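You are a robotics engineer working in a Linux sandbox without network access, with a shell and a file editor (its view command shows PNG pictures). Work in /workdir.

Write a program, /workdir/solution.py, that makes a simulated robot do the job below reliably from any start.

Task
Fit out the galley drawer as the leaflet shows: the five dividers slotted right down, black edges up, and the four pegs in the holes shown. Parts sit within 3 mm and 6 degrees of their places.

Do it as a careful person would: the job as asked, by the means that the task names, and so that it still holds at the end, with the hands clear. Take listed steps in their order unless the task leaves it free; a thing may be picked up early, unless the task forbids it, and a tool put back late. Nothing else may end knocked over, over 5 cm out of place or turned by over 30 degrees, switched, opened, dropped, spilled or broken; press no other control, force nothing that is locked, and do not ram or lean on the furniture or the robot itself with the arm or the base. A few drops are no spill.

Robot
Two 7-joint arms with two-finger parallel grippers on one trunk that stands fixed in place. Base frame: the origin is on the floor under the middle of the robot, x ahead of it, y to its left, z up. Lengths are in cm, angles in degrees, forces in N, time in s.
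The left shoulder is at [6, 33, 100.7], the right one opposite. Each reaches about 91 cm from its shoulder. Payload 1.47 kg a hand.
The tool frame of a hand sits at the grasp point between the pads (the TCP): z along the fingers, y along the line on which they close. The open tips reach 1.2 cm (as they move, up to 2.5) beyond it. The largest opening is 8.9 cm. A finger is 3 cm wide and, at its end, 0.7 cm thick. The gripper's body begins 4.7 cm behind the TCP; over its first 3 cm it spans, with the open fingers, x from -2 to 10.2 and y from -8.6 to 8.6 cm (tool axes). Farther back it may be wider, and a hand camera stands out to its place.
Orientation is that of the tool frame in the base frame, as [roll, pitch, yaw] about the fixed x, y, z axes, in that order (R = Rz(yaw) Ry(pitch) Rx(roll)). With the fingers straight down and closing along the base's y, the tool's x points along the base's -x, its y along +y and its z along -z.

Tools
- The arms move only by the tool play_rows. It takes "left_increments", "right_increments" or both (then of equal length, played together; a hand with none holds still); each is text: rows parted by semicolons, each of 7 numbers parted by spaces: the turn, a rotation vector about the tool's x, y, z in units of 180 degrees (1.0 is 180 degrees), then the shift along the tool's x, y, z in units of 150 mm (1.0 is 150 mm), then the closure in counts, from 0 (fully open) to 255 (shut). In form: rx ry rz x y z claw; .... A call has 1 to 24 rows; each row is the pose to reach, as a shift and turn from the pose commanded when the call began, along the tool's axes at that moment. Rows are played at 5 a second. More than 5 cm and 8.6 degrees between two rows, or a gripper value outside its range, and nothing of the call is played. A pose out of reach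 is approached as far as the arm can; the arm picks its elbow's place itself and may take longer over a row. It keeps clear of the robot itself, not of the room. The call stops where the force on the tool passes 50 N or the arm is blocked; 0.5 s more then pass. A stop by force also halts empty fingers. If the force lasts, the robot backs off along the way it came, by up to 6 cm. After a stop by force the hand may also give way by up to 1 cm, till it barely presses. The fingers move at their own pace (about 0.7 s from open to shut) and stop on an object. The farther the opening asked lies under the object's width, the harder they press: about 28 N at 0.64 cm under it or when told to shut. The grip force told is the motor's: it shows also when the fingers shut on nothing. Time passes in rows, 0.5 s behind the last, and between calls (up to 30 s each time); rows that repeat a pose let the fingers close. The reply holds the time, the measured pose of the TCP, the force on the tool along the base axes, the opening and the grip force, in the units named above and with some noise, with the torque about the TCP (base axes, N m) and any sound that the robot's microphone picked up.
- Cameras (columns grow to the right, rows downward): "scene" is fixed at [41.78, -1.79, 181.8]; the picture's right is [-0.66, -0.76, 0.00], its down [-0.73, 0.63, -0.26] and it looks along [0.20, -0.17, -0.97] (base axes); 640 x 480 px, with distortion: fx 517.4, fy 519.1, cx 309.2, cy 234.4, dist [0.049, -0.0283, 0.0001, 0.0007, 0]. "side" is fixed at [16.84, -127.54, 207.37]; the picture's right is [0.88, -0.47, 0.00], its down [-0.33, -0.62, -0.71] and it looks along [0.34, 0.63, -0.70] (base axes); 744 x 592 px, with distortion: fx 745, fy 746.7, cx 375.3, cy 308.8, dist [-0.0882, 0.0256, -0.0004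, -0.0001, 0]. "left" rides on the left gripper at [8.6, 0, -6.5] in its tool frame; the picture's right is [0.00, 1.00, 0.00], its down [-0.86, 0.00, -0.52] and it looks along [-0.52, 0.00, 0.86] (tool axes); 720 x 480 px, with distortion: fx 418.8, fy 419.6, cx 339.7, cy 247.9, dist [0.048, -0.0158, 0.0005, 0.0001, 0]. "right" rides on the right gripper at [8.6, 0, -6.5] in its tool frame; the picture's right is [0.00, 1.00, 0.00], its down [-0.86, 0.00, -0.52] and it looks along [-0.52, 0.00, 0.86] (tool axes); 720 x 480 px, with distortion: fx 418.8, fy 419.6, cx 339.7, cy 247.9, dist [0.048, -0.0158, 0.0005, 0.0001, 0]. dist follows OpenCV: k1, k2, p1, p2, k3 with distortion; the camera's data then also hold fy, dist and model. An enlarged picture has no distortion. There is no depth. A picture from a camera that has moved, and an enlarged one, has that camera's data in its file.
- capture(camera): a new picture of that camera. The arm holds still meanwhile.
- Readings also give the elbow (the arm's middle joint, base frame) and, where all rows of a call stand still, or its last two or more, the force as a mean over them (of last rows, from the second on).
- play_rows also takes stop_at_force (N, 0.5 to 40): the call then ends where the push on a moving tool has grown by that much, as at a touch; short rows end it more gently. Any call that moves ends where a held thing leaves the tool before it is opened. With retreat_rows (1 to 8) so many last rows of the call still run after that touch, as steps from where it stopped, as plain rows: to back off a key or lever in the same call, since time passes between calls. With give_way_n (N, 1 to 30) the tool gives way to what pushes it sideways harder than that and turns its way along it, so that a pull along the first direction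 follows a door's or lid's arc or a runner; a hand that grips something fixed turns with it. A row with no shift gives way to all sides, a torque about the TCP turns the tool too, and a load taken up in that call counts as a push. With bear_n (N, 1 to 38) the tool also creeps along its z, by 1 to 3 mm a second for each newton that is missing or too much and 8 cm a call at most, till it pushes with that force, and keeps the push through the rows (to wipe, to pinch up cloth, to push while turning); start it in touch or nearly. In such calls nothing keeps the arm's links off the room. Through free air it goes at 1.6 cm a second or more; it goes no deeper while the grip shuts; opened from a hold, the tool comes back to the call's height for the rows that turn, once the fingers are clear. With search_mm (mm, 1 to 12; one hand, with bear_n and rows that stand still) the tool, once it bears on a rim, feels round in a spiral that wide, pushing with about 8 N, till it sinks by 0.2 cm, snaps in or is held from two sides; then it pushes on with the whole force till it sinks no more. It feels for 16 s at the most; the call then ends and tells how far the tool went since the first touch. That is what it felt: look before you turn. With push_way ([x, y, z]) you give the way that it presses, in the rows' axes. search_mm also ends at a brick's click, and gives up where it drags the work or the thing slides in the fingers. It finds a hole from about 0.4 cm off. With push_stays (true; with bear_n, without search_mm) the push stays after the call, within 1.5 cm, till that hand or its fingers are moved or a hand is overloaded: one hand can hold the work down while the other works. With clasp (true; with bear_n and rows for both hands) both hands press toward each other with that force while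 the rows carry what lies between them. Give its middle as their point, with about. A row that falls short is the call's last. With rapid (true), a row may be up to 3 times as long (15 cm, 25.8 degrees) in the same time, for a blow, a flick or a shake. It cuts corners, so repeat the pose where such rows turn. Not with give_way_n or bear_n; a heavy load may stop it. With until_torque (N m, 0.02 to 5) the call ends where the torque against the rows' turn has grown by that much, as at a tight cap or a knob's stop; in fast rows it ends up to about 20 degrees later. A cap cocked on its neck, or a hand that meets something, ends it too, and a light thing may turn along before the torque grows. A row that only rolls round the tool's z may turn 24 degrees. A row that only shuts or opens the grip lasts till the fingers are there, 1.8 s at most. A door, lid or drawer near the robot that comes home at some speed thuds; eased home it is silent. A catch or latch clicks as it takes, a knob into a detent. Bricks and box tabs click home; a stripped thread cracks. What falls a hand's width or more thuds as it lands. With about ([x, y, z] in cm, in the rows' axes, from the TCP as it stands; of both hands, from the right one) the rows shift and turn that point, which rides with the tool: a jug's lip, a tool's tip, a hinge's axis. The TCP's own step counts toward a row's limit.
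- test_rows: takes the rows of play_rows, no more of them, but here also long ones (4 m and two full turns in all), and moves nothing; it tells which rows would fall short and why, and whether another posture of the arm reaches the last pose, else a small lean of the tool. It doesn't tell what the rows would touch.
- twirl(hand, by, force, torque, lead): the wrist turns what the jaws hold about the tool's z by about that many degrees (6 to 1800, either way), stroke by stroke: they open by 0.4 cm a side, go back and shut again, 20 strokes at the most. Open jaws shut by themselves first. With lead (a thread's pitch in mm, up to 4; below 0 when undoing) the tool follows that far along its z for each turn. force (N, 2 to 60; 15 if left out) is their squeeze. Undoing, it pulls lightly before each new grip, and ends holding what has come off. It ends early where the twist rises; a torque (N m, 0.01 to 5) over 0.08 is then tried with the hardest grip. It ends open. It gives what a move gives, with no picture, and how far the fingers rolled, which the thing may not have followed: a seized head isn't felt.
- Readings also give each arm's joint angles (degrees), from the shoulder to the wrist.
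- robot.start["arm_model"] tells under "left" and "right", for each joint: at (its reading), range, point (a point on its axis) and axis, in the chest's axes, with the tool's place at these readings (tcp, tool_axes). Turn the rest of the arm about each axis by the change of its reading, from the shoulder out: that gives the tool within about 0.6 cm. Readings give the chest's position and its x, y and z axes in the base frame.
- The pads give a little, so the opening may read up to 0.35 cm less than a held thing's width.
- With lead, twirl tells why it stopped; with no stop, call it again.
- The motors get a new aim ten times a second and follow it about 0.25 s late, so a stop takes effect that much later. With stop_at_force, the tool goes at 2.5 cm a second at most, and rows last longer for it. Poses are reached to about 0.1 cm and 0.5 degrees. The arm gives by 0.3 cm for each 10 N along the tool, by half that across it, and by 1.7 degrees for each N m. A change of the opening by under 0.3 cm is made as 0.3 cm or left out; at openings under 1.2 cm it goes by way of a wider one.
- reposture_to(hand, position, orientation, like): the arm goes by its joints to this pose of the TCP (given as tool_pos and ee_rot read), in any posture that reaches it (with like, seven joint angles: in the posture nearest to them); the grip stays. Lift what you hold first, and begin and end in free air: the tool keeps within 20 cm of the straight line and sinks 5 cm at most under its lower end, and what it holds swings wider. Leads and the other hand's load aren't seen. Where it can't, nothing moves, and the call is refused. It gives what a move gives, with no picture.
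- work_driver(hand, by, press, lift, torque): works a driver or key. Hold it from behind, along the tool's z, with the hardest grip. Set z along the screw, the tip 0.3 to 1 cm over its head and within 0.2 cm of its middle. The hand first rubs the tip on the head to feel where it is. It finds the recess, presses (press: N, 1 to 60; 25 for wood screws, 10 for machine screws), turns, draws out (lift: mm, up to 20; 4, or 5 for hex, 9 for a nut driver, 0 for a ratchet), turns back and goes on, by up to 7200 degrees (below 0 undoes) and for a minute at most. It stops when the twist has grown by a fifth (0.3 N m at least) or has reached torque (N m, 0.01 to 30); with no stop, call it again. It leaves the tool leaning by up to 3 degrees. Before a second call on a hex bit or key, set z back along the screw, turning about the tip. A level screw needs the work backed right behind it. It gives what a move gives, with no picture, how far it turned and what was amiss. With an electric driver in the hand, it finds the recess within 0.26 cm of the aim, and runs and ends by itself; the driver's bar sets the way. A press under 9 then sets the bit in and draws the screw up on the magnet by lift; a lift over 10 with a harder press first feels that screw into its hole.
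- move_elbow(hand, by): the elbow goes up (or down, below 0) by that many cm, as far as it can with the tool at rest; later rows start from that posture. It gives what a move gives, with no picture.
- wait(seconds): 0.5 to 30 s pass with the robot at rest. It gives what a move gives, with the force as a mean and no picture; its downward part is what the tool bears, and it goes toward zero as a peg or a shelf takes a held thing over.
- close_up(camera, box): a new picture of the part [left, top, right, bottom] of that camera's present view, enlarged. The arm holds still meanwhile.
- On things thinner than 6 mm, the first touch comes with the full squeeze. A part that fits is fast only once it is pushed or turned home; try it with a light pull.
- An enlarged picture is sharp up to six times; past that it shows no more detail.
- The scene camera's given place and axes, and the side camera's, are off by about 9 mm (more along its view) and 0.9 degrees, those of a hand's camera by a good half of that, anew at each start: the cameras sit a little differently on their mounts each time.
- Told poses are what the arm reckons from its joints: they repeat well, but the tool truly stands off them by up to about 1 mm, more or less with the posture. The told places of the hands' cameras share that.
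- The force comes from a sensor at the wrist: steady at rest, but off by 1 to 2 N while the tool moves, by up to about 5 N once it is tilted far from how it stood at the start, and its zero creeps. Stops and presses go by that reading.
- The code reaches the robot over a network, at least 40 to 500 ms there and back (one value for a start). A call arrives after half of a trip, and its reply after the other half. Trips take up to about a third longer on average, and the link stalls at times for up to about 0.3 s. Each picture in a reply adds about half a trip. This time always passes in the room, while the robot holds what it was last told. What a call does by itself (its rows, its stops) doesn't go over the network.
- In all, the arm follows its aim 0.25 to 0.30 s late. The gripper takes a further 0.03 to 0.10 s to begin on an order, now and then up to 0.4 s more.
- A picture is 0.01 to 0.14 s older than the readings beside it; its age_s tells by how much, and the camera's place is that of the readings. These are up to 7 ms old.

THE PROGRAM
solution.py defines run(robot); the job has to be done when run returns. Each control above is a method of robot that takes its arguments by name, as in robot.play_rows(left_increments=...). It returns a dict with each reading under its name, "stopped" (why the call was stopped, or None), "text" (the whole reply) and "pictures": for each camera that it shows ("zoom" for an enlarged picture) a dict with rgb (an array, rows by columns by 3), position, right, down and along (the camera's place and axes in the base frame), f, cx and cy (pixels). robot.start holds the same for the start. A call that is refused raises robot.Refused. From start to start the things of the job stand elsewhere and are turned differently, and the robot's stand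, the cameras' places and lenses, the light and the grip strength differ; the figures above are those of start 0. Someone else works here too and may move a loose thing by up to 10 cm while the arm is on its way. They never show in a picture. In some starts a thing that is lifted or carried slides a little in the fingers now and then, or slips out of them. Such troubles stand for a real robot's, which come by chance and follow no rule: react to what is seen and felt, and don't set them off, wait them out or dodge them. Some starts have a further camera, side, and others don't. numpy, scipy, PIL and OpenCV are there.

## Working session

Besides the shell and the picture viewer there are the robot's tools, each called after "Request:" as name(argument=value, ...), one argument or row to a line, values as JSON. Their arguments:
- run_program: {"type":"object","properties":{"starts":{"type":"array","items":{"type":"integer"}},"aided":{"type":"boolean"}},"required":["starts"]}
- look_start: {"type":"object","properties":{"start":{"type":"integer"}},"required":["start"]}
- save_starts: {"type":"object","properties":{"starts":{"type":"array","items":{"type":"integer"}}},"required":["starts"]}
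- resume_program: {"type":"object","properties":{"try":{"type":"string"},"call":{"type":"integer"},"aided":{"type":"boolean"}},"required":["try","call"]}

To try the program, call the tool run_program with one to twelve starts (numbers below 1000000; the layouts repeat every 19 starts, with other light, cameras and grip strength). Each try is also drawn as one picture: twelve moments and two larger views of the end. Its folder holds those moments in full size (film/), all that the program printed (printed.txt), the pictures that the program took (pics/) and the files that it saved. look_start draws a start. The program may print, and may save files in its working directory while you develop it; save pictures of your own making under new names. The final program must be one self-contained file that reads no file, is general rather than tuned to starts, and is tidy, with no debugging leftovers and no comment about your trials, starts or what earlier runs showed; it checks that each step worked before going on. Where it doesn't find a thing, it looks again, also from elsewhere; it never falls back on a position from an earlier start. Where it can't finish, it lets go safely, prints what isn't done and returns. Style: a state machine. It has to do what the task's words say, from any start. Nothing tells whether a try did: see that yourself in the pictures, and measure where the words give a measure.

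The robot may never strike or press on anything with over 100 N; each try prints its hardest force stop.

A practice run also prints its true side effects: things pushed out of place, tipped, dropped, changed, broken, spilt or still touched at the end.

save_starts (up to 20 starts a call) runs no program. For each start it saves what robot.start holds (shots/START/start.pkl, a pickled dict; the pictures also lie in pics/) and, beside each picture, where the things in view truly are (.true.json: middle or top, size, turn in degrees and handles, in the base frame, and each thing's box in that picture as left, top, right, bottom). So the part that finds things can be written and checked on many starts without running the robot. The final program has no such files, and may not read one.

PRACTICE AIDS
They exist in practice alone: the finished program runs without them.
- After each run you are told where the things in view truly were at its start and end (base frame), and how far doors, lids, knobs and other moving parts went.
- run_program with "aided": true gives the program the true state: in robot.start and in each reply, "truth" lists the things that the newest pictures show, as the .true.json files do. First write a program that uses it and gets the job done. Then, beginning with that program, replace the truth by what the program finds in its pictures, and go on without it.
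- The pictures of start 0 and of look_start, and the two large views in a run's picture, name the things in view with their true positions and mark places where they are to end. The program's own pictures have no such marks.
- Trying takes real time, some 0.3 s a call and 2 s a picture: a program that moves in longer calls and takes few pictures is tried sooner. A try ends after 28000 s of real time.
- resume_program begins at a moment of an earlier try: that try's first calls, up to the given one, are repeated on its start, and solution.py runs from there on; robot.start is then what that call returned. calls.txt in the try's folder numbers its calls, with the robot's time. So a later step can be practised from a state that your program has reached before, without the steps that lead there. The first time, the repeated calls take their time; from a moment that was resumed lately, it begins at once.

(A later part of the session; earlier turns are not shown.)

```bash
cd /workdir && cat mod/40_vision.py
```

```text
# --------------------------------------------------------------------------------------- vision

class Camera:
    """What is known of the error in a camera's told pose, as a twist in its own frame."""

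    def __init__(self, name):
        self.name = name
        self.tolerance = np.repeat((0.5, 0.5) if name in HANDS else (0.9, 0.8), 3)
        self.wobble = np.repeat((0.05, 0.08) if name in HANDS else (0.01, 0.01), 3)
        self.forget()

    def forget(self):
        self.offset, self.spread = np.zeros(6), np.diag(self.tolerance ** 2)


class View:
    """One picture, with the boxes of the robot as it stood."""

    STEPS = {"red": 0.12, "blue": 0.1, "warm": 0.05, "orange": 0.1, "light": 0.15}

    def __init__(self, camera, picture, robot_shape):
        self.camera, self.robot_shape = camera, robot_shape
        axes = np.column_stack([picture[key] for key in ("right", "down", "along")])
        self.told = pose(Rotation.from_matrix(axes).as_matrix(), picture["position"])
        self.slip = np.zeros(6)
        self.focal = np.array([picture["f"], picture.get("fy", picture["f"])])
        self.centre = np.array([picture["cx"], picture["cy"]]) - 0.5
        self.distortion = picture.get("dist", np.zeros(5))
        rgb = picture["rgb"].astype(np.float32)
        self.size = np.array(rgb.shape[1::-1])
        self.explained = np.zeros(rgb.shape[:2], np.uint8)
        red, _, blue = np.moveaxis(np.log(cv2.GaussianBlur(rgb, (0, 0), 0.7) + 10), 2, 0)
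        self.channels = {"red": rgb[..., 0] / 255, "blue": rgb[..., 2] / 255,
                         "light": np.log(rgb.mean(2) + 10), "warm": (red - blue) / 3,
                         "orange": rgb @ np.float32((1, -0.6, -0.55)) / 128}

    @property
    def frame(self):
        return self.told @ twist(self.camera.offset + self.slip)

    def project(self, points):
        """Pixels of points in the base frame; those behind the camera fall far outside."""
        frame = self.frame
        local = (np.reshape(points, (-1, 3)) - frame[:3, 3]) @ frame[:3, :3]
        depth = np.maximum(local[:, 2], 1e-3)
        x, y = local[:, 0] / depth, local[:, 1] / depth
        k1, k2, p1, p2, k3 = self.distortion
        r = np.minimum(x * x + y * y, 1.5)
        gain = 1 + r * (k1 + r * (k2 + r * k3))
        bent = [x * gain + 2 * p1 * x * y + p2 * (r + 2 * x * x),
                y * gain + 2 * p2 * x * y + p1 * (r + 2 * y * y)]
        pixels = np.where(depth > 1, bent * self.focal[:, None] + self.centre[:, None], -1e4)
        return pixels.T.reshape(np.shape(points)[:-1] + (2,))

    def fresh(self, pixels):
        """Which pixels are in the picture and not yet explained."""
        column, row = np.moveaxis(np.clip(pixels.round(), 0, self.size - 1).astype(int), -1, 0)
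        return ((pixels > 4) & (pixels < self.size - 5)).all(-1) & (self.explained[row, column] == 0)

    def faces(self, thing):
        """Whether any of a thing is in the picture."""
        pixels = self.project(thing.boxes().corners().reshape(-1, 3))
        return (pixels.max(0) > 0).all() and (pixels.min(0) < self.size).all()

    def shows(self, points, scenery):
        return (self.fresh(self.project(points))
                & ~(scenery + self.robot_shape).hide(self.frame[:3, 3], points))

    def cover(self, corners):
        """A mask of the pixels that boxes with these corners cover."""
        mask = np.zeros_like(self.explained)
        for pixels in self.project(corners):
            if abs(pixels).max() < 9000:
                cv2.fillConvexPoly(mask, cv2.convexHull(np.ascontiguousarray(pixels.round(), np.int32)), 1)
        return mask

    def explain(self, things):
        """Marks the edges of known things, and all of the leaflet, as telling nothing new."""
        self.explained[:] = 0
        points = joined(things).edge_points(100)
        points = points[self.shows(points, joined(things))]
        radii = 1 + 0.22 * self.focal[0] / length(points - self.frame[:3, 3], axis=1)
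        self.explained = self.cover(joined(t for t in things if type(t) is Leaflet).corners())
        for pixel, radius in zip(self.project(points).round().astype(int).tolist(), radii):
            cv2.circle(self.explained, pixel, round(radius), 1, -1)

    def values(self, channel, pixels):
        return map_coordinates(self.channels[channel], [pixels[..., 1], pixels[..., 0]],
                               order=1, mode="nearest")

    def segments(self):
        """The straight edges in the picture, each as the rays through its ends."""
        grey = np.clip(np.exp(self.channels["light"]) - 10, 0, 255).astype(np.uint8)
        ends = cv2.createLineSegmentDetector().detect(grey)[0].reshape(-1, 2, 2)
        fresh = self.fresh(np.linspace(ends[:, 0], ends[:, 1], 9)).mean(0) > 0.5
        ends = ends[fresh & (length(ends[:, 0] - ends[:, 1], axis=1) > 18)]
        flat = cv2.undistortPoints((ends.reshape(-1, 1, 2) - self.centre) / self.focal, np.eye(3),
                                   np.array(self.distortion, float)).reshape(-1, 2, 2)
        return unit(np.insert(flat, 2, 1, axis=2) @ self.frame[:3, :3].T)

    def contrast(self, ends):
        """For lines in space, given by their ends: how plainly an edge runs along them, -1 to 2."""
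        pixels = self.project(np.linspace(ends[..., 0, :], ends[..., 1, :], 10))
        across = 1.5 * unit(pixels[-1] - pixels[0])[..., ::-1] * (-1, 1)
        steps = self.values("light", pixels + across) - self.values("light", pixels - across)
        fresh = self.fresh(pixels)
        return 3 * abs((np.tanh(steps / 0.12) * fresh).mean(0)) - fresh.mean(0)

    def visible_edges(self, thing, scenery):
        samples = thing.edges(apply(inverse(thing.pose), self.frame[:3, 3]))
        edges = Edges(*map(np.array, zip(*samples)))
        shown = self.shows(apply(thing.pose, edges.point), scenery)
        return Edges(*(field[shown] for field in edges))

    def support(self, edges, poses, width):
        """For each pose of a thing, a soft count of its edge samples that lie on a step."""
        sight = apply(inverse(poses[0]), self.frame[:3, 3]) - edges.point
        across = unit(np.cross(sight, edges.along))
        across *= (np.sign(dot(across, edges.rise))
                   * np.maximum(width, 1.2 * length(sight, axis=1) / self.focal[0]))[:, None]
        total = np.zeros(len(poses))
        for channel in set(edges.channel):
            i = edges.channel == channel
            high, low = (self.values(channel, self.project(apply(poses, edges.point[i] + way)))
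                         for way in (across[i], -across[i]))
            steps = np.tanh((high - low) / self.STEPS[channel])
            total += (1.5 * abs(steps) - 0.5 if channel == "light" else steps).sum(1)
        return total

    def find_edges(self, thing, scenery, reach):
        """Searches across each visible edge sample, `reach` cm to both sides, for its step."""
        local, along, rise, channels = self.visible_edges(thing, scenery)
        points = apply(thing.pose, local)
        pixels = self.project(points)
        along = unit(self.project(apply(thing.pose, local + 0.01 * along)) - pixels)
        across = along[:, ::-1] * (-1, 1)
        rising = self.project(apply(thing.pose, local + 0.01 * rise)) - pixels
        across *= np.sign(dot(across, rising))[:, None]
        scale = self.focal[0] / apply(inverse(self.frame), points)[:, 2]
        radius = np.maximum(reach * scale, 1.5)
        ticks = np.arange(-24, 25) * np.maximum(radius / 20, 0.4)[:, None]
        profiles = np.zeros(ticks.shape)
        for channel, aside in product(set(channels), (-1, 0, 1)):
            i = channels == channel
            spots = (pixels[i] + aside * along[i])[:, None] + ticks[i, :, None] * across[i, None]
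            profiles[i] += self.values(channel, spots) / 3
        slope = gaussian_filter1d(profiles, 2, axis=1, order=1)
        slope[channels == "light"] = abs(slope[channels == "light"]) / 2
        peaks = (slope[:, 1:-1] >= slope[:, :-2]) & (slope[:, 1:-1] > slope[:, 2:])
        worth = peaks * slope[:, 1:-1] * np.exp(-0.5 * (ticks[:, 1:-1] / radius[:, None]) ** 2)
        rows, best = np.arange(len(points)), worth.argmax(1) + 1
        before, top, after = (slope[rows, best + k] for k in (-1, 0, 1))
        fraction = 0.5 * (before - after) / np.minimum(before - 2 * top + after, -1e-9)
        miss = ticks[rows, best] + np.clip(fraction, -1, 1) * ticks[:, 25]
        found = (worth[rows, best - 1] > 0.002) & (top > 0.004)
        return Sighting(self, thing, len(points), local[found],
                        (pixels + miss[:, None] * across)[found], across[found],
                        np.hypot(0.35, 0.012 * scale[found]), radius[found])


class Sighting(namedtuple("Sighting", "view thing expected points pixels across noise radius")):
    """The edge points of one thing that were found in one view."""

    def errors(self):
        pixels = self.view.project(apply(self.thing.pose, self.points))
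        return dot(pixels - self.pixels, self.across)

    def agreeing(self):
        return int((abs(self.errors()) < 2 * self.noise).sum())

    def slopes(self, pivot):
        """How the errors change with a twist of the camera, and with one of the thing."""
        points, frame = apply(self.thing.pose, self.points), self.view.frame
        seen = apply(inverse(frame), points)
        pull = self.across * self.view.focal
        pull = np.c_[pull, -dot(pull, seen[:, :2]) / seen[:, 2]] / seen[:, 2:]
        push = pull @ frame[:3, :3].T @ pivot[:3, :3]
        return (-np.c_[pull, np.radians(np.cross(seen, pull))],
                np.c_[push, np.radians(np.cross(apply(inverse(pivot), points), push))])


def fit(views, freedoms, others=(), reach=0.8, calibrate=False):
    """Moves the things in `freedoms` till their edges agree with the views.

    `others` only hide edges. With `calibrate` the cameras' offsets are solved for as well.
    Returns each thing's agreement with the views.
    """
    things = list(freedoms)
    cameras = list({view.camera.name: view.camera for view in views}.values()) * calibrate
    block = {key: slice(6 * k, 6 * k + 6) for k, key in enumerate(things + views + cameras)}
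    starts = {thing: thing.pose for thing in things}
    state, prior = np.zeros(6 * len(block)), np.zeros((6 * len(block),) * 2)
    for thing, (_, tolerance) in freedoms.items():
        prior[block[thing], block[thing]] = np.diag(tolerance ** -2.0)
    for view in views:
        spread = np.diag(view.camera.wobble ** 2) + view.camera.spread * (not calibrate)
        state[block[view]], prior[block[view], block[view]] = view.slip, inverse(spread)
    for camera in cameras:
        state[block[camera]] = camera.offset
        prior[block[camera], block[camera]] = np.diag(camera.tolerance ** -2.0)

    for radius in np.geomspace(reach, 0.06, 5):
        sightings = [view.find_edges(thing, thing.screens([*things, *others]), radius)
                     for view, thing in product(views, things)]
        for softness in (1, 0.6, 0.35, 0.2):
            normal, gradient = prior.copy(), prior @ state
            for seen in sightings:
                errors, slopes = seen.errors(), np.zeros((len(seen.points), len(state)))
                by_camera, slopes[:, block[seen.thing]] = seen.slopes(freedoms[seen.thing][0])
                for key in [seen.view] + [seen.view.camera] * calibrate:
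                    slopes[:, block[key]] = by_camera
                limit = np.maximum(softness * seen.radius, seen.noise)
                weighted = slopes.T / seen.noise ** 2 / (1 + (errors / limit) ** 2) ** 2
                normal += weighted @ slopes
                gradient += weighted @ errors
            state = state - np.linalg.solve(normal, gradient)
            for thing, (pivot, _) in freedoms.items():
                thing.pose = pivot @ twist(state[block[thing]]) @ inverse(pivot) @ starts[thing]
            for view in views:
                view.slip = state[block[view]]
            for camera in cameras:
                camera.offset = state[block[camera]]
    for camera in cameras:
        camera.spread = 4 * inverse(normal)[block[camera], block[camera]]
    agreement = {}
    for thing in things:
        mine = [seen for seen in sightings if seen.thing is thing]
        counts = np.array([(seen.agreeing(), seen.expected) for seen in mine])
        agreement[thing] = Agreement(*counts.sum(0),
                                     (counts[:, 0] > np.maximum(counts[:, 1] / 2, 5)).sum())
    return agreement


class Agreement(namedtuple("Agreement", "count expected views")):
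    """How many of a thing's visible edge samples lie on edges, and in how many views most do."""

    @property
    def share(self):
        return self.count / max(self.expected, 1)

    @property
    def good(self):
        return self.share > 0.55 and self.count >= 12

    @property
    def worth(self):
        return self.count * (2 - 1 / max(self.share, 0.1))


def snap(views, thing, freedom, others=()):
    """Moves a thing, within its freedom, to where most edge samples lie on steps; tells how many."""
    (pivot, tolerance), random = freedom, np.random.default_rng(0)
    edges = [view.visible_edges(thing, thing.screens(others)) for view in views]
    best = np.zeros((1, 6))
    for count, spread, width in ((1500, 1, 0.3), (400, 0.35, 0.25), (300, 0.12, 0.15)):
        trials = np.r_[best, best[random.integers(len(best), size=count)]
                       + random.normal(size=(count, 6)) * tolerance * spread]
        poses = pivot @ twist(trials) @ inverse(pivot) @ thing.pose
        scores = (sum(view.support(mine, poses, width) for view, mine in zip(views, edges))
                  - ((trials / tolerance) ** 2).sum(1))
        best = trials[np.argsort(-scores)[:10]]
    thing.pose = poses[scores.argmax()]
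    return scores.max()


def measure(views, thing, others=(), reach=0.25):
    """Finds the pose of a thing that stands near where it is supposed to."""
    views = [view for view in views if view.faces(thing)] or views[:1]
    snap(views, thing, thing.freedom(), others)
    thing.agreement = fit(views, {thing: thing.freedom()}, others, reach)[thing]
    return thing.agreement


class Scan:
    """Looks for patterns all over the table, in views laid onto level planes."""

    CELL = 0.3
    XS, YS = np.arange(46, 112, CELL), np.arange(-72, 72, CELL)

    def __init__(self, views, table, scenery):
        self.views, self.table, self.scenery, self.planes = views, table, scenery, {}

    def cue(self, name, height):
        """How dark, pale or orange each cell is against its surroundings, from 0 to 1."""
        if (name, height) not in self.planes:
            grid = np.stack(np.meshgrid(self.XS, self.YS, [self.table + height], indexing="ij"), -1)
            total, count = 0, 0
            for view in self.views:
                pixels = np.ascontiguousarray(view.project(grid[:, :, 0]), np.float32)
                boxes = (self.scenery + view.robot_shape).corners()
                higher = boxes[boxes[..., 2].max(1) > self.table + height + 0.1]
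                shown = cv2.remap(1 - view.cover(higher), pixels, None, cv2.INTER_NEAREST)
                channel = view.channels[{"dark": "light", "pale": "warm", "orange": "orange"}[name]]
                plane = cv2.remap(channel, pixels, None, cv2.INTER_LINEAR,
                                  borderMode=cv2.BORDER_REPLICATE)
                wood = np.percentile(plane[shown > 0], 70) if shown.any() else 1
                if name == "dark":
                    plane = cv2.morphologyEx(plane, cv2.MORPH_BLACKHAT, np.ones((9, 9))) / 0.9
                elif name == "pale":
                    plane = (wood - plane) / 0.15
                else:
                    plane = cv2.morphologyEx(np.maximum(plane, wood), cv2.MORPH_TOPHAT,
                                             np.ones((15, 15))) / 0.22
                total, count = total + np.clip(plane, 0, 1) * shown, count + shown
            self.planes[name, height] = (total / np.maximum(count, min(2, len(self.views)))).astype(np.float32)
        return self.planes[name, height]

    def candidates(self, kind, stances, most, least=0.3):
        """The likeliest places for a kind of thing, the best first."""
        shape, border, options = (len(self.XS), len(self.YS)), 90, []
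        best, which = np.full(shape, -1, np.float32), np.zeros(shape, int)
        for stance in stances:
            planes = {(cue, z): np.pad(self.cue(cue, z), border)
                      for _, _, z, cue, _ in stance.marks}
            for turn in spin(Z, stance.turns):
                score = np.zeros(shape, np.float32)
                for x, y, z, cue, weight in stance.marks:
                    i, j = (turn[:2, :2] @ (x, y) / self.CELL).round().astype(int) + border
                    score += weight * planes[cue, z][i:i + shape[0], j:j + shape[1]]
                which[score > best] = len(options)
                best = np.maximum(best, score)
                options.append((pose(turn) @ stance.rest, stance.play))
        best = cv2.GaussianBlur(best, (0, 0), 0.6)
        found = []
        peaks = np.argwhere((best > least) & (best == cv2.dilate(best, np.ones((7, 7)))))
        for i, j in sorted(peaks, key=lambda cell: -best[tuple(cell)]):
            rest, play = options[which[i, j]]
            thing = kind(shifted(rest, (self.XS[i], self.YS[j], self.table)), play)
            if all(length(thing.position - other.position) > 1.5 for other in found):
                found.append(thing)
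            if len(found) == most:
                break
        return found


def lines_in_space(views, table, scenery, most=24):
    """The ends of straight edges above the table that several views show and nothing known has."""
    rays, found = [view.segments() for view in views], []
    for (mine, view), (theirs, other) in permutations(zip(rays, views), 2):
        eye, apart = view.frame[:3, 3], other.frame[:3, 3] - view.frame[:3, 3]
        normals = unit(np.cross(theirs[:, 0], theirs[:, 1]))
        depths = (normals @ apart) / (mine @ normals.T + 1e-9)
        heights = eye[2] + depths * mine[..., 2:] - table
        i, j = np.nonzero(((heights > 0.3) & (heights < 12) & (depths > 0)).all(1))
        ends = eye + depths[i, :, j, None] * mine[i]
        span = length(ends[:, 1] - ends[:, 0], axis=1)
        middle = ends.mean(1) - other.frame[:3, 3]
        seen = (angle_between(theirs[j], middle[:, None]).max(1)
                < angle_between(theirs[j, 0], theirs[j, 1]))
        found.append(ends[seen & (span > 4) & (span < 24) & (abs(np.diff(ends[..., 2])[:, 0]) < 0.6 * span)])
    ends = np.concatenate(found)
    ends = ends[(abs(ends.mean(1)[:, :2] - (78, 0)) < (30, 70)).all(1)]
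    scores = sum(view.contrast(ends) for view in views) * np.sqrt(length(ends[:, 1] - ends[:, 0], axis=1))
    ends = ends[np.argsort(-scores)[:4000]]
    points = np.linspace(ends[:, 0], ends[:, 1], 5).reshape(-1, 3)
    gaps = POINT.gaps(scenery, pose(position=points), 1.0).reshape(5, -1)
    ends, lines = ends[np.median(gaps, axis=0) > 0.25], []
    while len(ends) and len(lines) < most:
        lines.append(ends[0])
        off = length(np.cross(ends - ends[0, 0], unit(ends[0, 1] - ends[0, 0])), axis=2)
        ends = ends[off.max(1) > 0.7]
    return lines


def fallen_dividers(kinds, views, table, scenery, most=8):
    """The likeliest poses of dividers that lie anyhow, built on lines that may be long edges."""
    trials = []
    for ends in lines_in_space(views, table, scenery):
        along, span = unit(ends[1] - ends[0]), length(ends[1] - ends[0])
        widths = spin(along, np.arange(0, 360, 3)) @ frame_along(along)[:, 0]
        widths = widths[ends.mean(0)[2] + 5 * widths[:, 2] > table]
        scores = sum(view.contrast(ends + 4.95 * widths[:, None]) for view in views)
        peaks = np.flatnonzero((scores >= np.roll(scores, 1)) & (scores >= np.roll(scores, -1)))
        for width, kind, up, way in product(widths[peaks[np.argsort(-scores[peaks])[:3]]], kinds,
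                                            (1, -1), (1, -1)):
            axes = frame_along(up * width, way * along)
            slack = max(kind.HALF_LENGTH - span / 2, 0) + 0.4
            if way > 0 or len(kind.alike) == 1:
                thing = kind(pose(axes, ends.mean(0) + 2.5 * width - 0.3 * axes[:, 1] * np.sign(axes[2, 1])),
                             kind.LOOSE_PLAY)
                poses = thing.pose @ pose(position=np.arange(-slack, slack, 0.3)[:, None] * X)
                support = sum((view.support(view.visible_edges(thing, scenery), poses, 0.2)
                               for view in views if view.faces(thing)), np.zeros(len(poses)))
                thing.pose = poses[support.argmax()]
                trials.append((support.max(), thing))
    return [thing for _, thing in sorted(trials, key=lambda trial: -trial[0])[:most]]


def confirm(candidates, views, known=(), reaches=(0.25,)):
    """Those candidates that the views bear out, measured and apart; the surest first."""
    def set_slips(slips):
        for view, slip in zip(views, slips):
            view.slip = slip

    def same(thing, other):
        crossing = isinstance(thing, Divider) and abs(dot(thing.pose[:3, 0], other.pose[:3, 0])) < 0.8
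        return thing.boxes().gap(other.boxes()) < -thing.EXCESS - other.EXCESS and not crossing

    trials, found = [], []
    for candidate, reach in product(candidates, reaches):
        # Measured, then turned end for end and measured again, for as long as that helps.
        frame, best = candidate.pose, 0.3
        for turn in range(5):
            set_slips(np.zeros((len(views), 6)))
            thing = type(candidate)(frame, candidate.play)
            share = measure(views, thing, known, reach).share
            trials.append((thing, [view.slip for view in views]))
            if len(thing.look_alikes()) == 1 or turn and share < best:
                break
            frame, best = thing.look_alikes()[1], max(best, share)
    set_slips(np.zeros((len(views), 6)))
    for thing, slips in sorted(trials, key=lambda trial: -trial[0].agreement.worth):
        rivals = found + [other for other in known if isinstance(other, Part)]
        if thing.agreement.good and not any(same(thing, other) for other in rivals):
            if not found:
                set_slips(slips)
            found.append(thing)
    return found


def search(kind, views, table, known=(), tries=3, reaches=(0.45, 0.8, 1.4)):
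    """A large thing, wherever the views show it, or None."""
    candidates = Scan(views, table, joined(known)).candidates(kind, kind.stances, tries)
    return next(iter(confirm(candidates, views, known, reaches)), None)


def find_missing(views, table, known, hints):
    """The parts that are not among the known things: first as they usually stand, then anyhow."""
    things = list(known)
    for usual, family in product((True, False, False), ((Cross, Comb), (Peg,))):
        kinds = [kind for kind in family if sum(type(thing) is kind for thing in things) < kind.COUNT]
        for view in views if kinds else ():
            view.explain(things)
        scan = Scan(views, table, joined(things))
        candidates = [part for part in hints if type(part) in kinds]
        for kind in kinds:
            candidates += scan.candidates(kind, kind.stances, 8)
        if Peg in kinds and not usual:
            candidates += scan.candidates(Peg, Peg.tumbles, 8)
        elif kinds and not usual:
            candidates += fallen_dividers(kinds, views, table, joined(things))
        for part in confirm(candidates, views, things):
            if (part.agreement.views > 1 and part.agreement.share > (0.7 if usual else 0.6)
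                    and part.boxes().gap(table_top(table) + joined(things), 4.0) < 3.5
                    and sum(type(thing) is type(part) for thing in things) < part.COUNT):
                things.append(part)
    return things[len(known):]


def read_peg_holes(view, leaflet):
    """The holes that hold pegs in the leaflet's drawing from above, or None if it isn't clear."""
    def warmth(spots, shift):
        x, y = np.moveaxis(np.array(spots, float) * 0.341 + shift, -1, 0)
        points = apply(leaflet.pose @ Leaflet.SHEET, np.stack([0 * x, -13.56 - x, 7.0 + y], -1))
        return view.values("warm", view.project(points))

    holes = np.array(Drawer.HOLES)
    walls = [(-16.6, y) for y in range(-9, 10, 2)] + [(x, 11.4) for x in range(-15, -4)]
    floor = list(product((-15.2, -11.75, -8.25, -4.8), (-9.8, -6, -2, 2, 6, 9.8)))
    shift = max(product(np.arange(-1, 1, 0.04), repeat=2), key=lambda shift: (
        warmth(holes, shift).mean() + warmth(walls, shift).mean() - 2 * warmth(floor, shift).mean()))
    filled = warmth(holes[:, None] + 0.75 * ring(12)[:, :2], shift).mean(1)
    order = np.argsort(-filled)
    if filled[order[3]] - filled[order[4]] < max(0.04, filled[order[4]] - filled[order[-1]]):
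        return None
    return sorted((Drawer.HOLES[k] for k in order[:4]), key=lambda hole: (-hole[1], hole[0]))
```

```bash
cd /workdir && sed -n 1,330p mod/50_planner.py
```

```text
# ------------------------------------------------------------------------------------- planning

LIFT = 7.2          # height from which parts go in, and to which they are lifted
PICK_PLAY = 1.4     # how much wider than a part the fingers are when they come for it
TIGHT_PLAY = 0.7    # the same, where there is little room
SEAT_PLAY = 1.0     # and when they let go of it in the drawer
HANDOVER_COST = 5.0


class Grasp(namedtuple("Grasp", "tool back width cost graze becomes", defaults=(0, None))):
    """The tool's pose in a part's frame, the pose from which it comes in, and the width gripped.

    The fingertips may meet what the part lies on `graze` short of that pose. A part that is taken
    askew turns as the fingers shut, and the grasp `becomes` another.
    """

    @property
    def held(self):
        return self.becomes or self

    def turned(self, turn):
        return self._replace(tool=turn @ self.tool, back=turn @ self.back,
                             becomes=self.becomes and self.becomes.turned(turn))


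# A hand's grasp of a part at some place: the part's pose there, the posture and the fingers' play.
Access = namedtuple("Access", "cost hand grasp frame joints play")
# A part is taken by an access and brought to its goal: a seat, a pose to which it is slid, or none.
Plan = namedtuple("Plan", "cost part goal access")


def cheapest(plans):
    return min(filter(None, plans), key=lambda plan: plan.cost, default=None)


def make_grasps(kind, ways):
    """Grasps from (tool, width, cost, ...), as far as the hand fits on the thing."""
    found = []
    for tool, width, *rest in ways:
        if hand_shape(width + PICK_PLAY).gaps(kind.shape, tool[None])[0] > 0.3:
            backs = tool @ pose(position=[(0, 0, -7), (4.5, 0, -6), (-4.5, 0, -6)])
            clear = hand_shape(0.0).gaps(kind.shape, backs, enough=2.2)
            found.append(Grasp(tool, backs[clear.argmax()], width, *rest))
    return found


def pads_at(axes, contact, inset, width):
    """The tool pose at which the middles of the fingertips pass a point by `inset`."""
    return pose(axes, contact - (tip_depth(width) - inset) * axes[:, 2])


def corners_at(axes, spot, down, width):
    """The tool pose at which the fingertips' corners that lead towards `down` are beside a spot."""
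    lead = 1.5 * np.sign(np.round(dot(axes[:, 0], down), 6)) * axes[:, 0]
    return pads_at(axes, spot - lead, 0, width)


@cache
def grasps(kind):
    """The usual ways to hold a kind of thing."""
    ways = []
    if kind is Peg:
        for tilt, roll, z in product((0, 20, 35, 50, 65, 80, 100, 120, 140, 160), (0, 180),
                                     (-1.6, -0.6, 0.6, 1.5, 2.4)):
            ways.append((pads_at(tool_axes(0, tilt, roll), z * Z, 1.1, 2), 2, 0.1 * abs(z - 1.5)))
    elif kind is Drawer:
        walls = [(0, (x, -12.15, 5.2), 2.7) for x in range(-13, 14, 2) if abs(x) > 4]
        walls += [(90, (x, y, 5.2), 1.2) for x in (-16.6, 16.6) for y in range(-8, 9, 2)]
        for (heading, contact, width), tilt, roll in product(walls, (-35, -18, 0, 18, 35), (0, 180)):
            ways.append((pads_at(tool_axes(heading, tilt, roll), contact, 1.2, width), width,
                         (tilt / 50) ** 2))
    else:
        for tilt, roll, x in product((-70, -58, -45, -32, -18, 0, 18, 32, 45, 58, 70), (0, 180),
                                     np.arange(-8.4, 8.5, 1.2)):
            sine, cosine = abs(np.sin(np.radians(tilt))), np.cos(np.radians(tilt))
            depth = min(2.3, 2.9 - 1.5 * sine)
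            inset = min(depth / 2 / cosine, 1.8)
            tool = pads_at(tool_axes(0, tilt, roll), (x, 0, 2.5 - depth + inset * cosine), inset, 0.6)
            ways.append((tool, 0.6, (x / 5) ** 2 + (tilt / 70) ** 2))
    return make_grasps(kind, ways)


def edge_grasps(kind):
    """Across both long edges of a divider that lies about flat."""
    for x, tilt, roll, side, skew in product((-9.6, -6, 0, 6, 8.5), range(-45, 46, 15), (0, 180),
                                             (90, -90), range(-21, 22, 7)):
        if abs(x) < kind.HALF_LENGTH - 1:
            down = spin(X, side + skew) @ -Z
            spot = x * X + (2.5 * abs(down[2]) - 0.3 * abs(down[1]) + 0.75) * down
            yield (corners_at(spin(X, side + skew) @ tool_axes(0, tilt, roll), spot, down, 5), 5,
                   (x / 7) ** 2 + (tilt / 30) ** 2 + abs(skew) / 15, 0.8)


def skew_grasps(kind):
    """Over the black edge of a divider that leans."""
    for x, tilt, roll, skew in product((-7, -3.5, 0, 3.5, 7), range(-45, 46, 15), (0, 180),
                                       (-45, -30, -15, 15, 30, 45)):
        sine, cosine = abs(np.sin(np.radians(skew))), np.cos(np.radians(skew))
        depth = 1.4 + abs(tilt) / 90 + 0.3 * sine
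        width = 0.6 * cosine + (depth + 0.3 * sine) * sine / cosine
        turn, top, axes = spin(X, skew), np.array([x, 0, 2.5]), tool_axes(0, tilt, roll)
        spot = top + turn @ (0, -np.sign(skew) * (width / 2 - 0.3 * cosine), -depth)
        cost = 2 + (x / 5) ** 2 + (tilt / 50) ** 2 + abs(skew) / 20
        for square in make_grasps(kind, [(corners_at(axes, top - depth * Z, -Z, 0.6), 0.6, cost)]):
            yield corners_at(turn @ axes, spot, turn @ -Z, width), width, cost, 0.4, square


def shallow_peg_grasps():
    """With the very fingertips: by the body, by the pin, or from end to end."""
    for roll, aside in product((0, 180), (-1.1, 0, 1.1)):
        for tilt, z in product(range(0, 166, 15), (-1.7, -0.4, 1.3, 2.4, 3.1)):
            axes = tool_axes(0, tilt, roll)
            if z < 3 or tilt < 70:
                yield pads_at(axes, z * Z + aside * axes[:, 0], 0.55, 2), 2, 1.5 + max(z - 2, 0), 0.35
        for tilt, z in ((180, -2.65), (160, -2.95)):
            axes = tool_axes(0, tilt, roll)
            yield pads_at(axes, z * Z + aside * axes[:, 0], 0, 1), 1, 3, 0.2
        yield pads_at(tool_axes(0, 90, roll + 90), aside * Y, 0.6, 7), 7, 3, 0.3


@cache
def rescue_grasps(kind):
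    """More ways to hold a part, for one that lies flat, aslant or upside down."""
    if kind is Peg:
        return make_grasps(Peg, shallow_peg_grasps())
    leaning = make_grasps(kind, skew_grasps(kind))
    return (make_grasps(kind, edge_grasps(kind)) + leaning + relay_grasps(kind)
            + [grasp.turned(pose(spin(X, 180))) for grasp in grasps(kind) + leaning])


@cache
def relay_grasps(kind):
    """Grasps by the ends, which leave most of a part free for the other hand."""
    if kind is Peg:
        return [grasp for grasp in grasps(Peg) if grasp.tool[2, 3] < -1.5]
    return make_grasps(kind, [
        (pads_at(tool_axes(0, -side * tilt, roll), side * (kind.HALF_LENGTH - 1.5) * X, 1.2, 0.6), 0.6, 2)
        for side, tilt, roll in product((-1, 1), (70, 90, 110, 135), (0, 180))])


def presses(ridge):
    """Ways to set the shut fingertips on a line, in a level frame at its middle, x along it."""
    for share, heading, tilt, aside in product((0.15, 0.5, 0.85), range(0, 360, 90), (0, 20, 35),
                                               (-1.2, 0, 1.2)):
        axes, spot = tool_axes(heading, tilt), ridge[0] + share * (ridge[1] - ridge[0])
        if not (tilt and aside):
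            tool = corners_at(axes, spot + aside * axes[:, 0], -Z, 0)
            yield Grasp(tool, shifted(tool, LIFT * Z), 0, abs(share - 0.5) + tilt / 30, 0.7)


@cache
def seat_tools(seat):
    """Tool poses in the drawer's frame, by turn and grasp, and which of them have room there."""
    options = grasps(seat.kind)
    tools = (seat.frame @ seat.kind.alike)[:, None] @ np.array([grasp.tool for grasp in options])
    around = sum((other.kind.shape.at(other.frame) for other in divider_seats()
                  if other.kind is not seat.kind and seat.kind is not Cross), Drawer.shape)
    gaps = hand_shape(seat.kind.THICKNESS, SEAT_PLAY).gaps(around, tools.reshape(-1, 4, 4), 1.0)
    return tools, gaps.reshape(tools.shape[:2]) > 0.35


def reach_cost(arm, tools):
    """Low where the hand points away from its shoulder, camera up, with reach to spare."""
    outward = unit((tools[..., :3, 3] - arm.shoulder) * (1, 1, 0))
    camera, fingers = tools[..., :3, 0], tools[..., :3, 2]
    ahead = unit((camera + fingers) * (1, 1, 0))
    slack = arm.slack(tools)
    cost = (0.7 * (1 - dot(ahead, outward)) + 3 * np.maximum(-camera[..., 2], 0)
            + 4 * np.maximum(fingers[..., 2] + 0.3, 0) + 3 / np.maximum(slack + 0.5, 1))
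    return np.where(slack > 0.6, cost, np.inf)


def overhang(points, loaded):
    """How far points are beyond a hand's working space: towards the robot, and to the side."""
    near, side = (58, 50) if loaded else (28, 80)
    return np.stack([near - points[..., 0], abs(points[..., 1]) - side], -1)


class World:
    """All that is known to stand on the table."""

    def __init__(self):
        self.table = 74.0
        self.drawer = self.leaflet = self.outline = None
        self.boards, self.parts = [], []

    def things(self, *without):
        return [thing for thing in [self.drawer, self.leaflet, *self.boards, *self.parts]
                if thing and thing not in without]

    def obstacles(self, *without):
        shape = table_top(self.table) + joined(self.things(*without))
        if not self.leaflet:
            shape += Boxes.spanning((52, 140, -100, 100, 0, self.table + 9),
                                    (78, 140, -60, 60, 0, self.table + 28))
        return shape

    def put_drawer(self, frame):
        """Notes the drawer's pose, and with it that of the parts in it."""
        self.drawer.pose = frame
        for part in self.parts:
            if part.seat:
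                part.pose = self.drawer.pose @ part.seat.frame

    def riders(self):
        """The parts in or on the drawer."""
        into = inverse(self.drawer.pose)
        return [part for part in self.parts if (abs(apply(into, part.position)[:2]) < Drawer.OUTER).all()]

    def slide_drawer(self, frame):
        """Notes a move of the drawer, with all that rides in it."""
        for part in self.riders():
            part.pose = frame @ inverse(self.drawer.pose) @ part.pose
        self.drawer.pose = frame

    def note_outline(self):
        """Notes the area between the things as they stand at first: there the table surely is."""
        if self.outline is None:
            self.outline = ConvexHull(joined(self.things()).corners()[..., :2].reshape(-1, 2)).equations

    def inland(self, points):
        """How far points are inside that area."""
        return -(points[..., :2] @ self.outline[:, :2].T + self.outline[:, 2]).max(-1)

    def racked(self, part):
        return part.upright and abs(part.position[2] - self.table - 2.9) < 0.25

    def astray(self, part):
        """Whether a part is neither in its board nor on the table, clear of the drawer."""
        if isinstance(part, Divider):
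            return not self.racked(part)
        return part.position[2] > self.table + 4.8 or part.boxes().gap(self.drawer.boxes()) < 0.5

    def covered(self, part):
        """Whether another loose part lies on this one."""
        others = joined(other for other in self.parts if other is not part and not other.seat)
        return others.hide(part.position + 1000 * Z, part.boxes().edge_points(40) + 0.3 * Z, 0.1).any()

    def note_boards(self):
        """Works out from the dividers that stand in them where the boards are."""
        for kind in (Cross, Comb):
            group = [part for part in self.parts if type(part) is kind and self.racked(part)]
            old = [board for board in self.boards if board.kind is kind]
            if len(group) < (1 if old else kind.COUNT):
                continue
            axes = spin(Z, angle_about(Z, X, group[0].pose[:3, 0]))
            foot = np.r_[group[0].position[:2], self.table]
            boards = [Board(pose(axes, foot - y * axes[:, 1]), kind) for y in Board.slots(kind)]
            boards = [board for board in boards if all(map(board.holds, group))]
            if boards:
                new = min(boards, key=lambda board: length(board.position - (old or boards)[0].position))
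                self.boards = [board for board in self.boards if board.kind is not kind] + [new]


class Planner:
    """Chooses grasps, postures and ways that keep clear of everything."""

    def __init__(self, world, hands):
        self.world, self.hands = world, hands

    def other(self, hand):
        return self.hands[OTHER[hand.name]]

    @staticmethod
    def posture(hand, tool, obstacles, near=None):
        for joints in hand.arm.postures(tool, near)[:90:6]:
            if hand.arm.shape(joints).gap(obstacles, 0.5) > 0:
                return joints
        return None

    def rest(self, hand):
        """A posture beside the table, out of the cameras' way."""
        tool = pose(tool_axes(0, 10), (35, 43 * SIDE[hand.name], self.world.table + 27))
        return hand.arm.postures(tool)[0]

    def accesses(self, hand, part, frame, play, options=None, margin=0.2):
        """The grasps by which a hand can take a part from `frame` or put it there, best first."""
        options = options or grasps(type(part))
        obstacles = self.world.obstacles(part)
        frames = frame @ part.alike
        tools, backs = (frames[:, None] @ np.array([grasp[k] for grasp in options]) for k in (0, 1))
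        tools = tools @ pose(position=[-grasp.graze * Z for grasp in options])
        way = [tools, (2 * tools + backs) / 3, backs, shifted(tools, LIFT / 3 * Z),
               shifted(tools, LIFT * Z)]
        costs = np.max([reach_cost(hand.arm, poses) for poses in way], 0)
        gaps = np.full(costs.shape, 1.5)
        widths = np.array([grasp.width for grasp in options])
        for poses, width in product(way, set(widths)):
            open_ = np.isfinite(costs) & (gaps > margin) & (widths == width)
            gaps[open_] = np.minimum(gaps[open_],
                                     hand_shape(width, play).gaps(obstacles, poses[open_], 1.5))
        costs = np.where(gaps > margin, costs + 0.5 / np.maximum(gaps, 0.1), np.inf)
        found = []
        for n, grasp in enumerate(options):
            for k in np.argsort(costs[:, n])[:min(3, np.isfinite(costs[:, n]).sum())]:
                joints = self.posture(hand, tools[k, n], obstacles)
                if joints is not None:
                    found.append(Access(costs[k, n] + grasp.cost, hand, grasp, frames[k], joints, play))
                    break
        return sorted(found, key=lambda access: access.cost)

    def picks(self, part, frame, options=None):
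        """All accesses to a part at `frame`, best first; tight ones only if there is no other."""
        options = options or grasps(type(part)) + rescue_grasps(type(part))
        for play in (PICK_PLAY, TIGHT_PLAY):
            found = [access for hand in self.hands.values()
                     for access in self.accesses(hand, part, frame, play, options, play / 7)]
            if found:
                break
        return sorted(found, key=lambda access: access.cost)

    def seatings(self, hand, part, seat, options=None, margin=0.25):
        """The accesses by which a hand can put a part in a seat; none if a loose part is in the way."""
        frame = self.world.drawer.pose @ seat.frame
        loose = joined(other for other in self.world.parts if other is not part and not other.seat)
        if part.shape.gaps(loose, shifted(frame, np.outer((0, 0.5, 1), LIFT * Z))).min() < 0.2:
            return []
        return self.accesses(hand, part, frame, SEAT_PLAY, options, margin)

    def seat_grasps(self, part, seat):
        """For each hand the (cost, grasp) pairs that serve a seat."""
        return {hand: [(place.cost, place.grasp) for place in self.seatings(hand, part, seat)[:40]]
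                for hand in self.hands.values()}

    @staticmethod
    def partners(part, mine, theirs):
        """Those of the (cost, grasp) pairs `theirs` that leave room for my grasp, best first."""
        if not theirs:
            return []
        turns = part.alike[::max(1, len(part.alike) // 12)]
```

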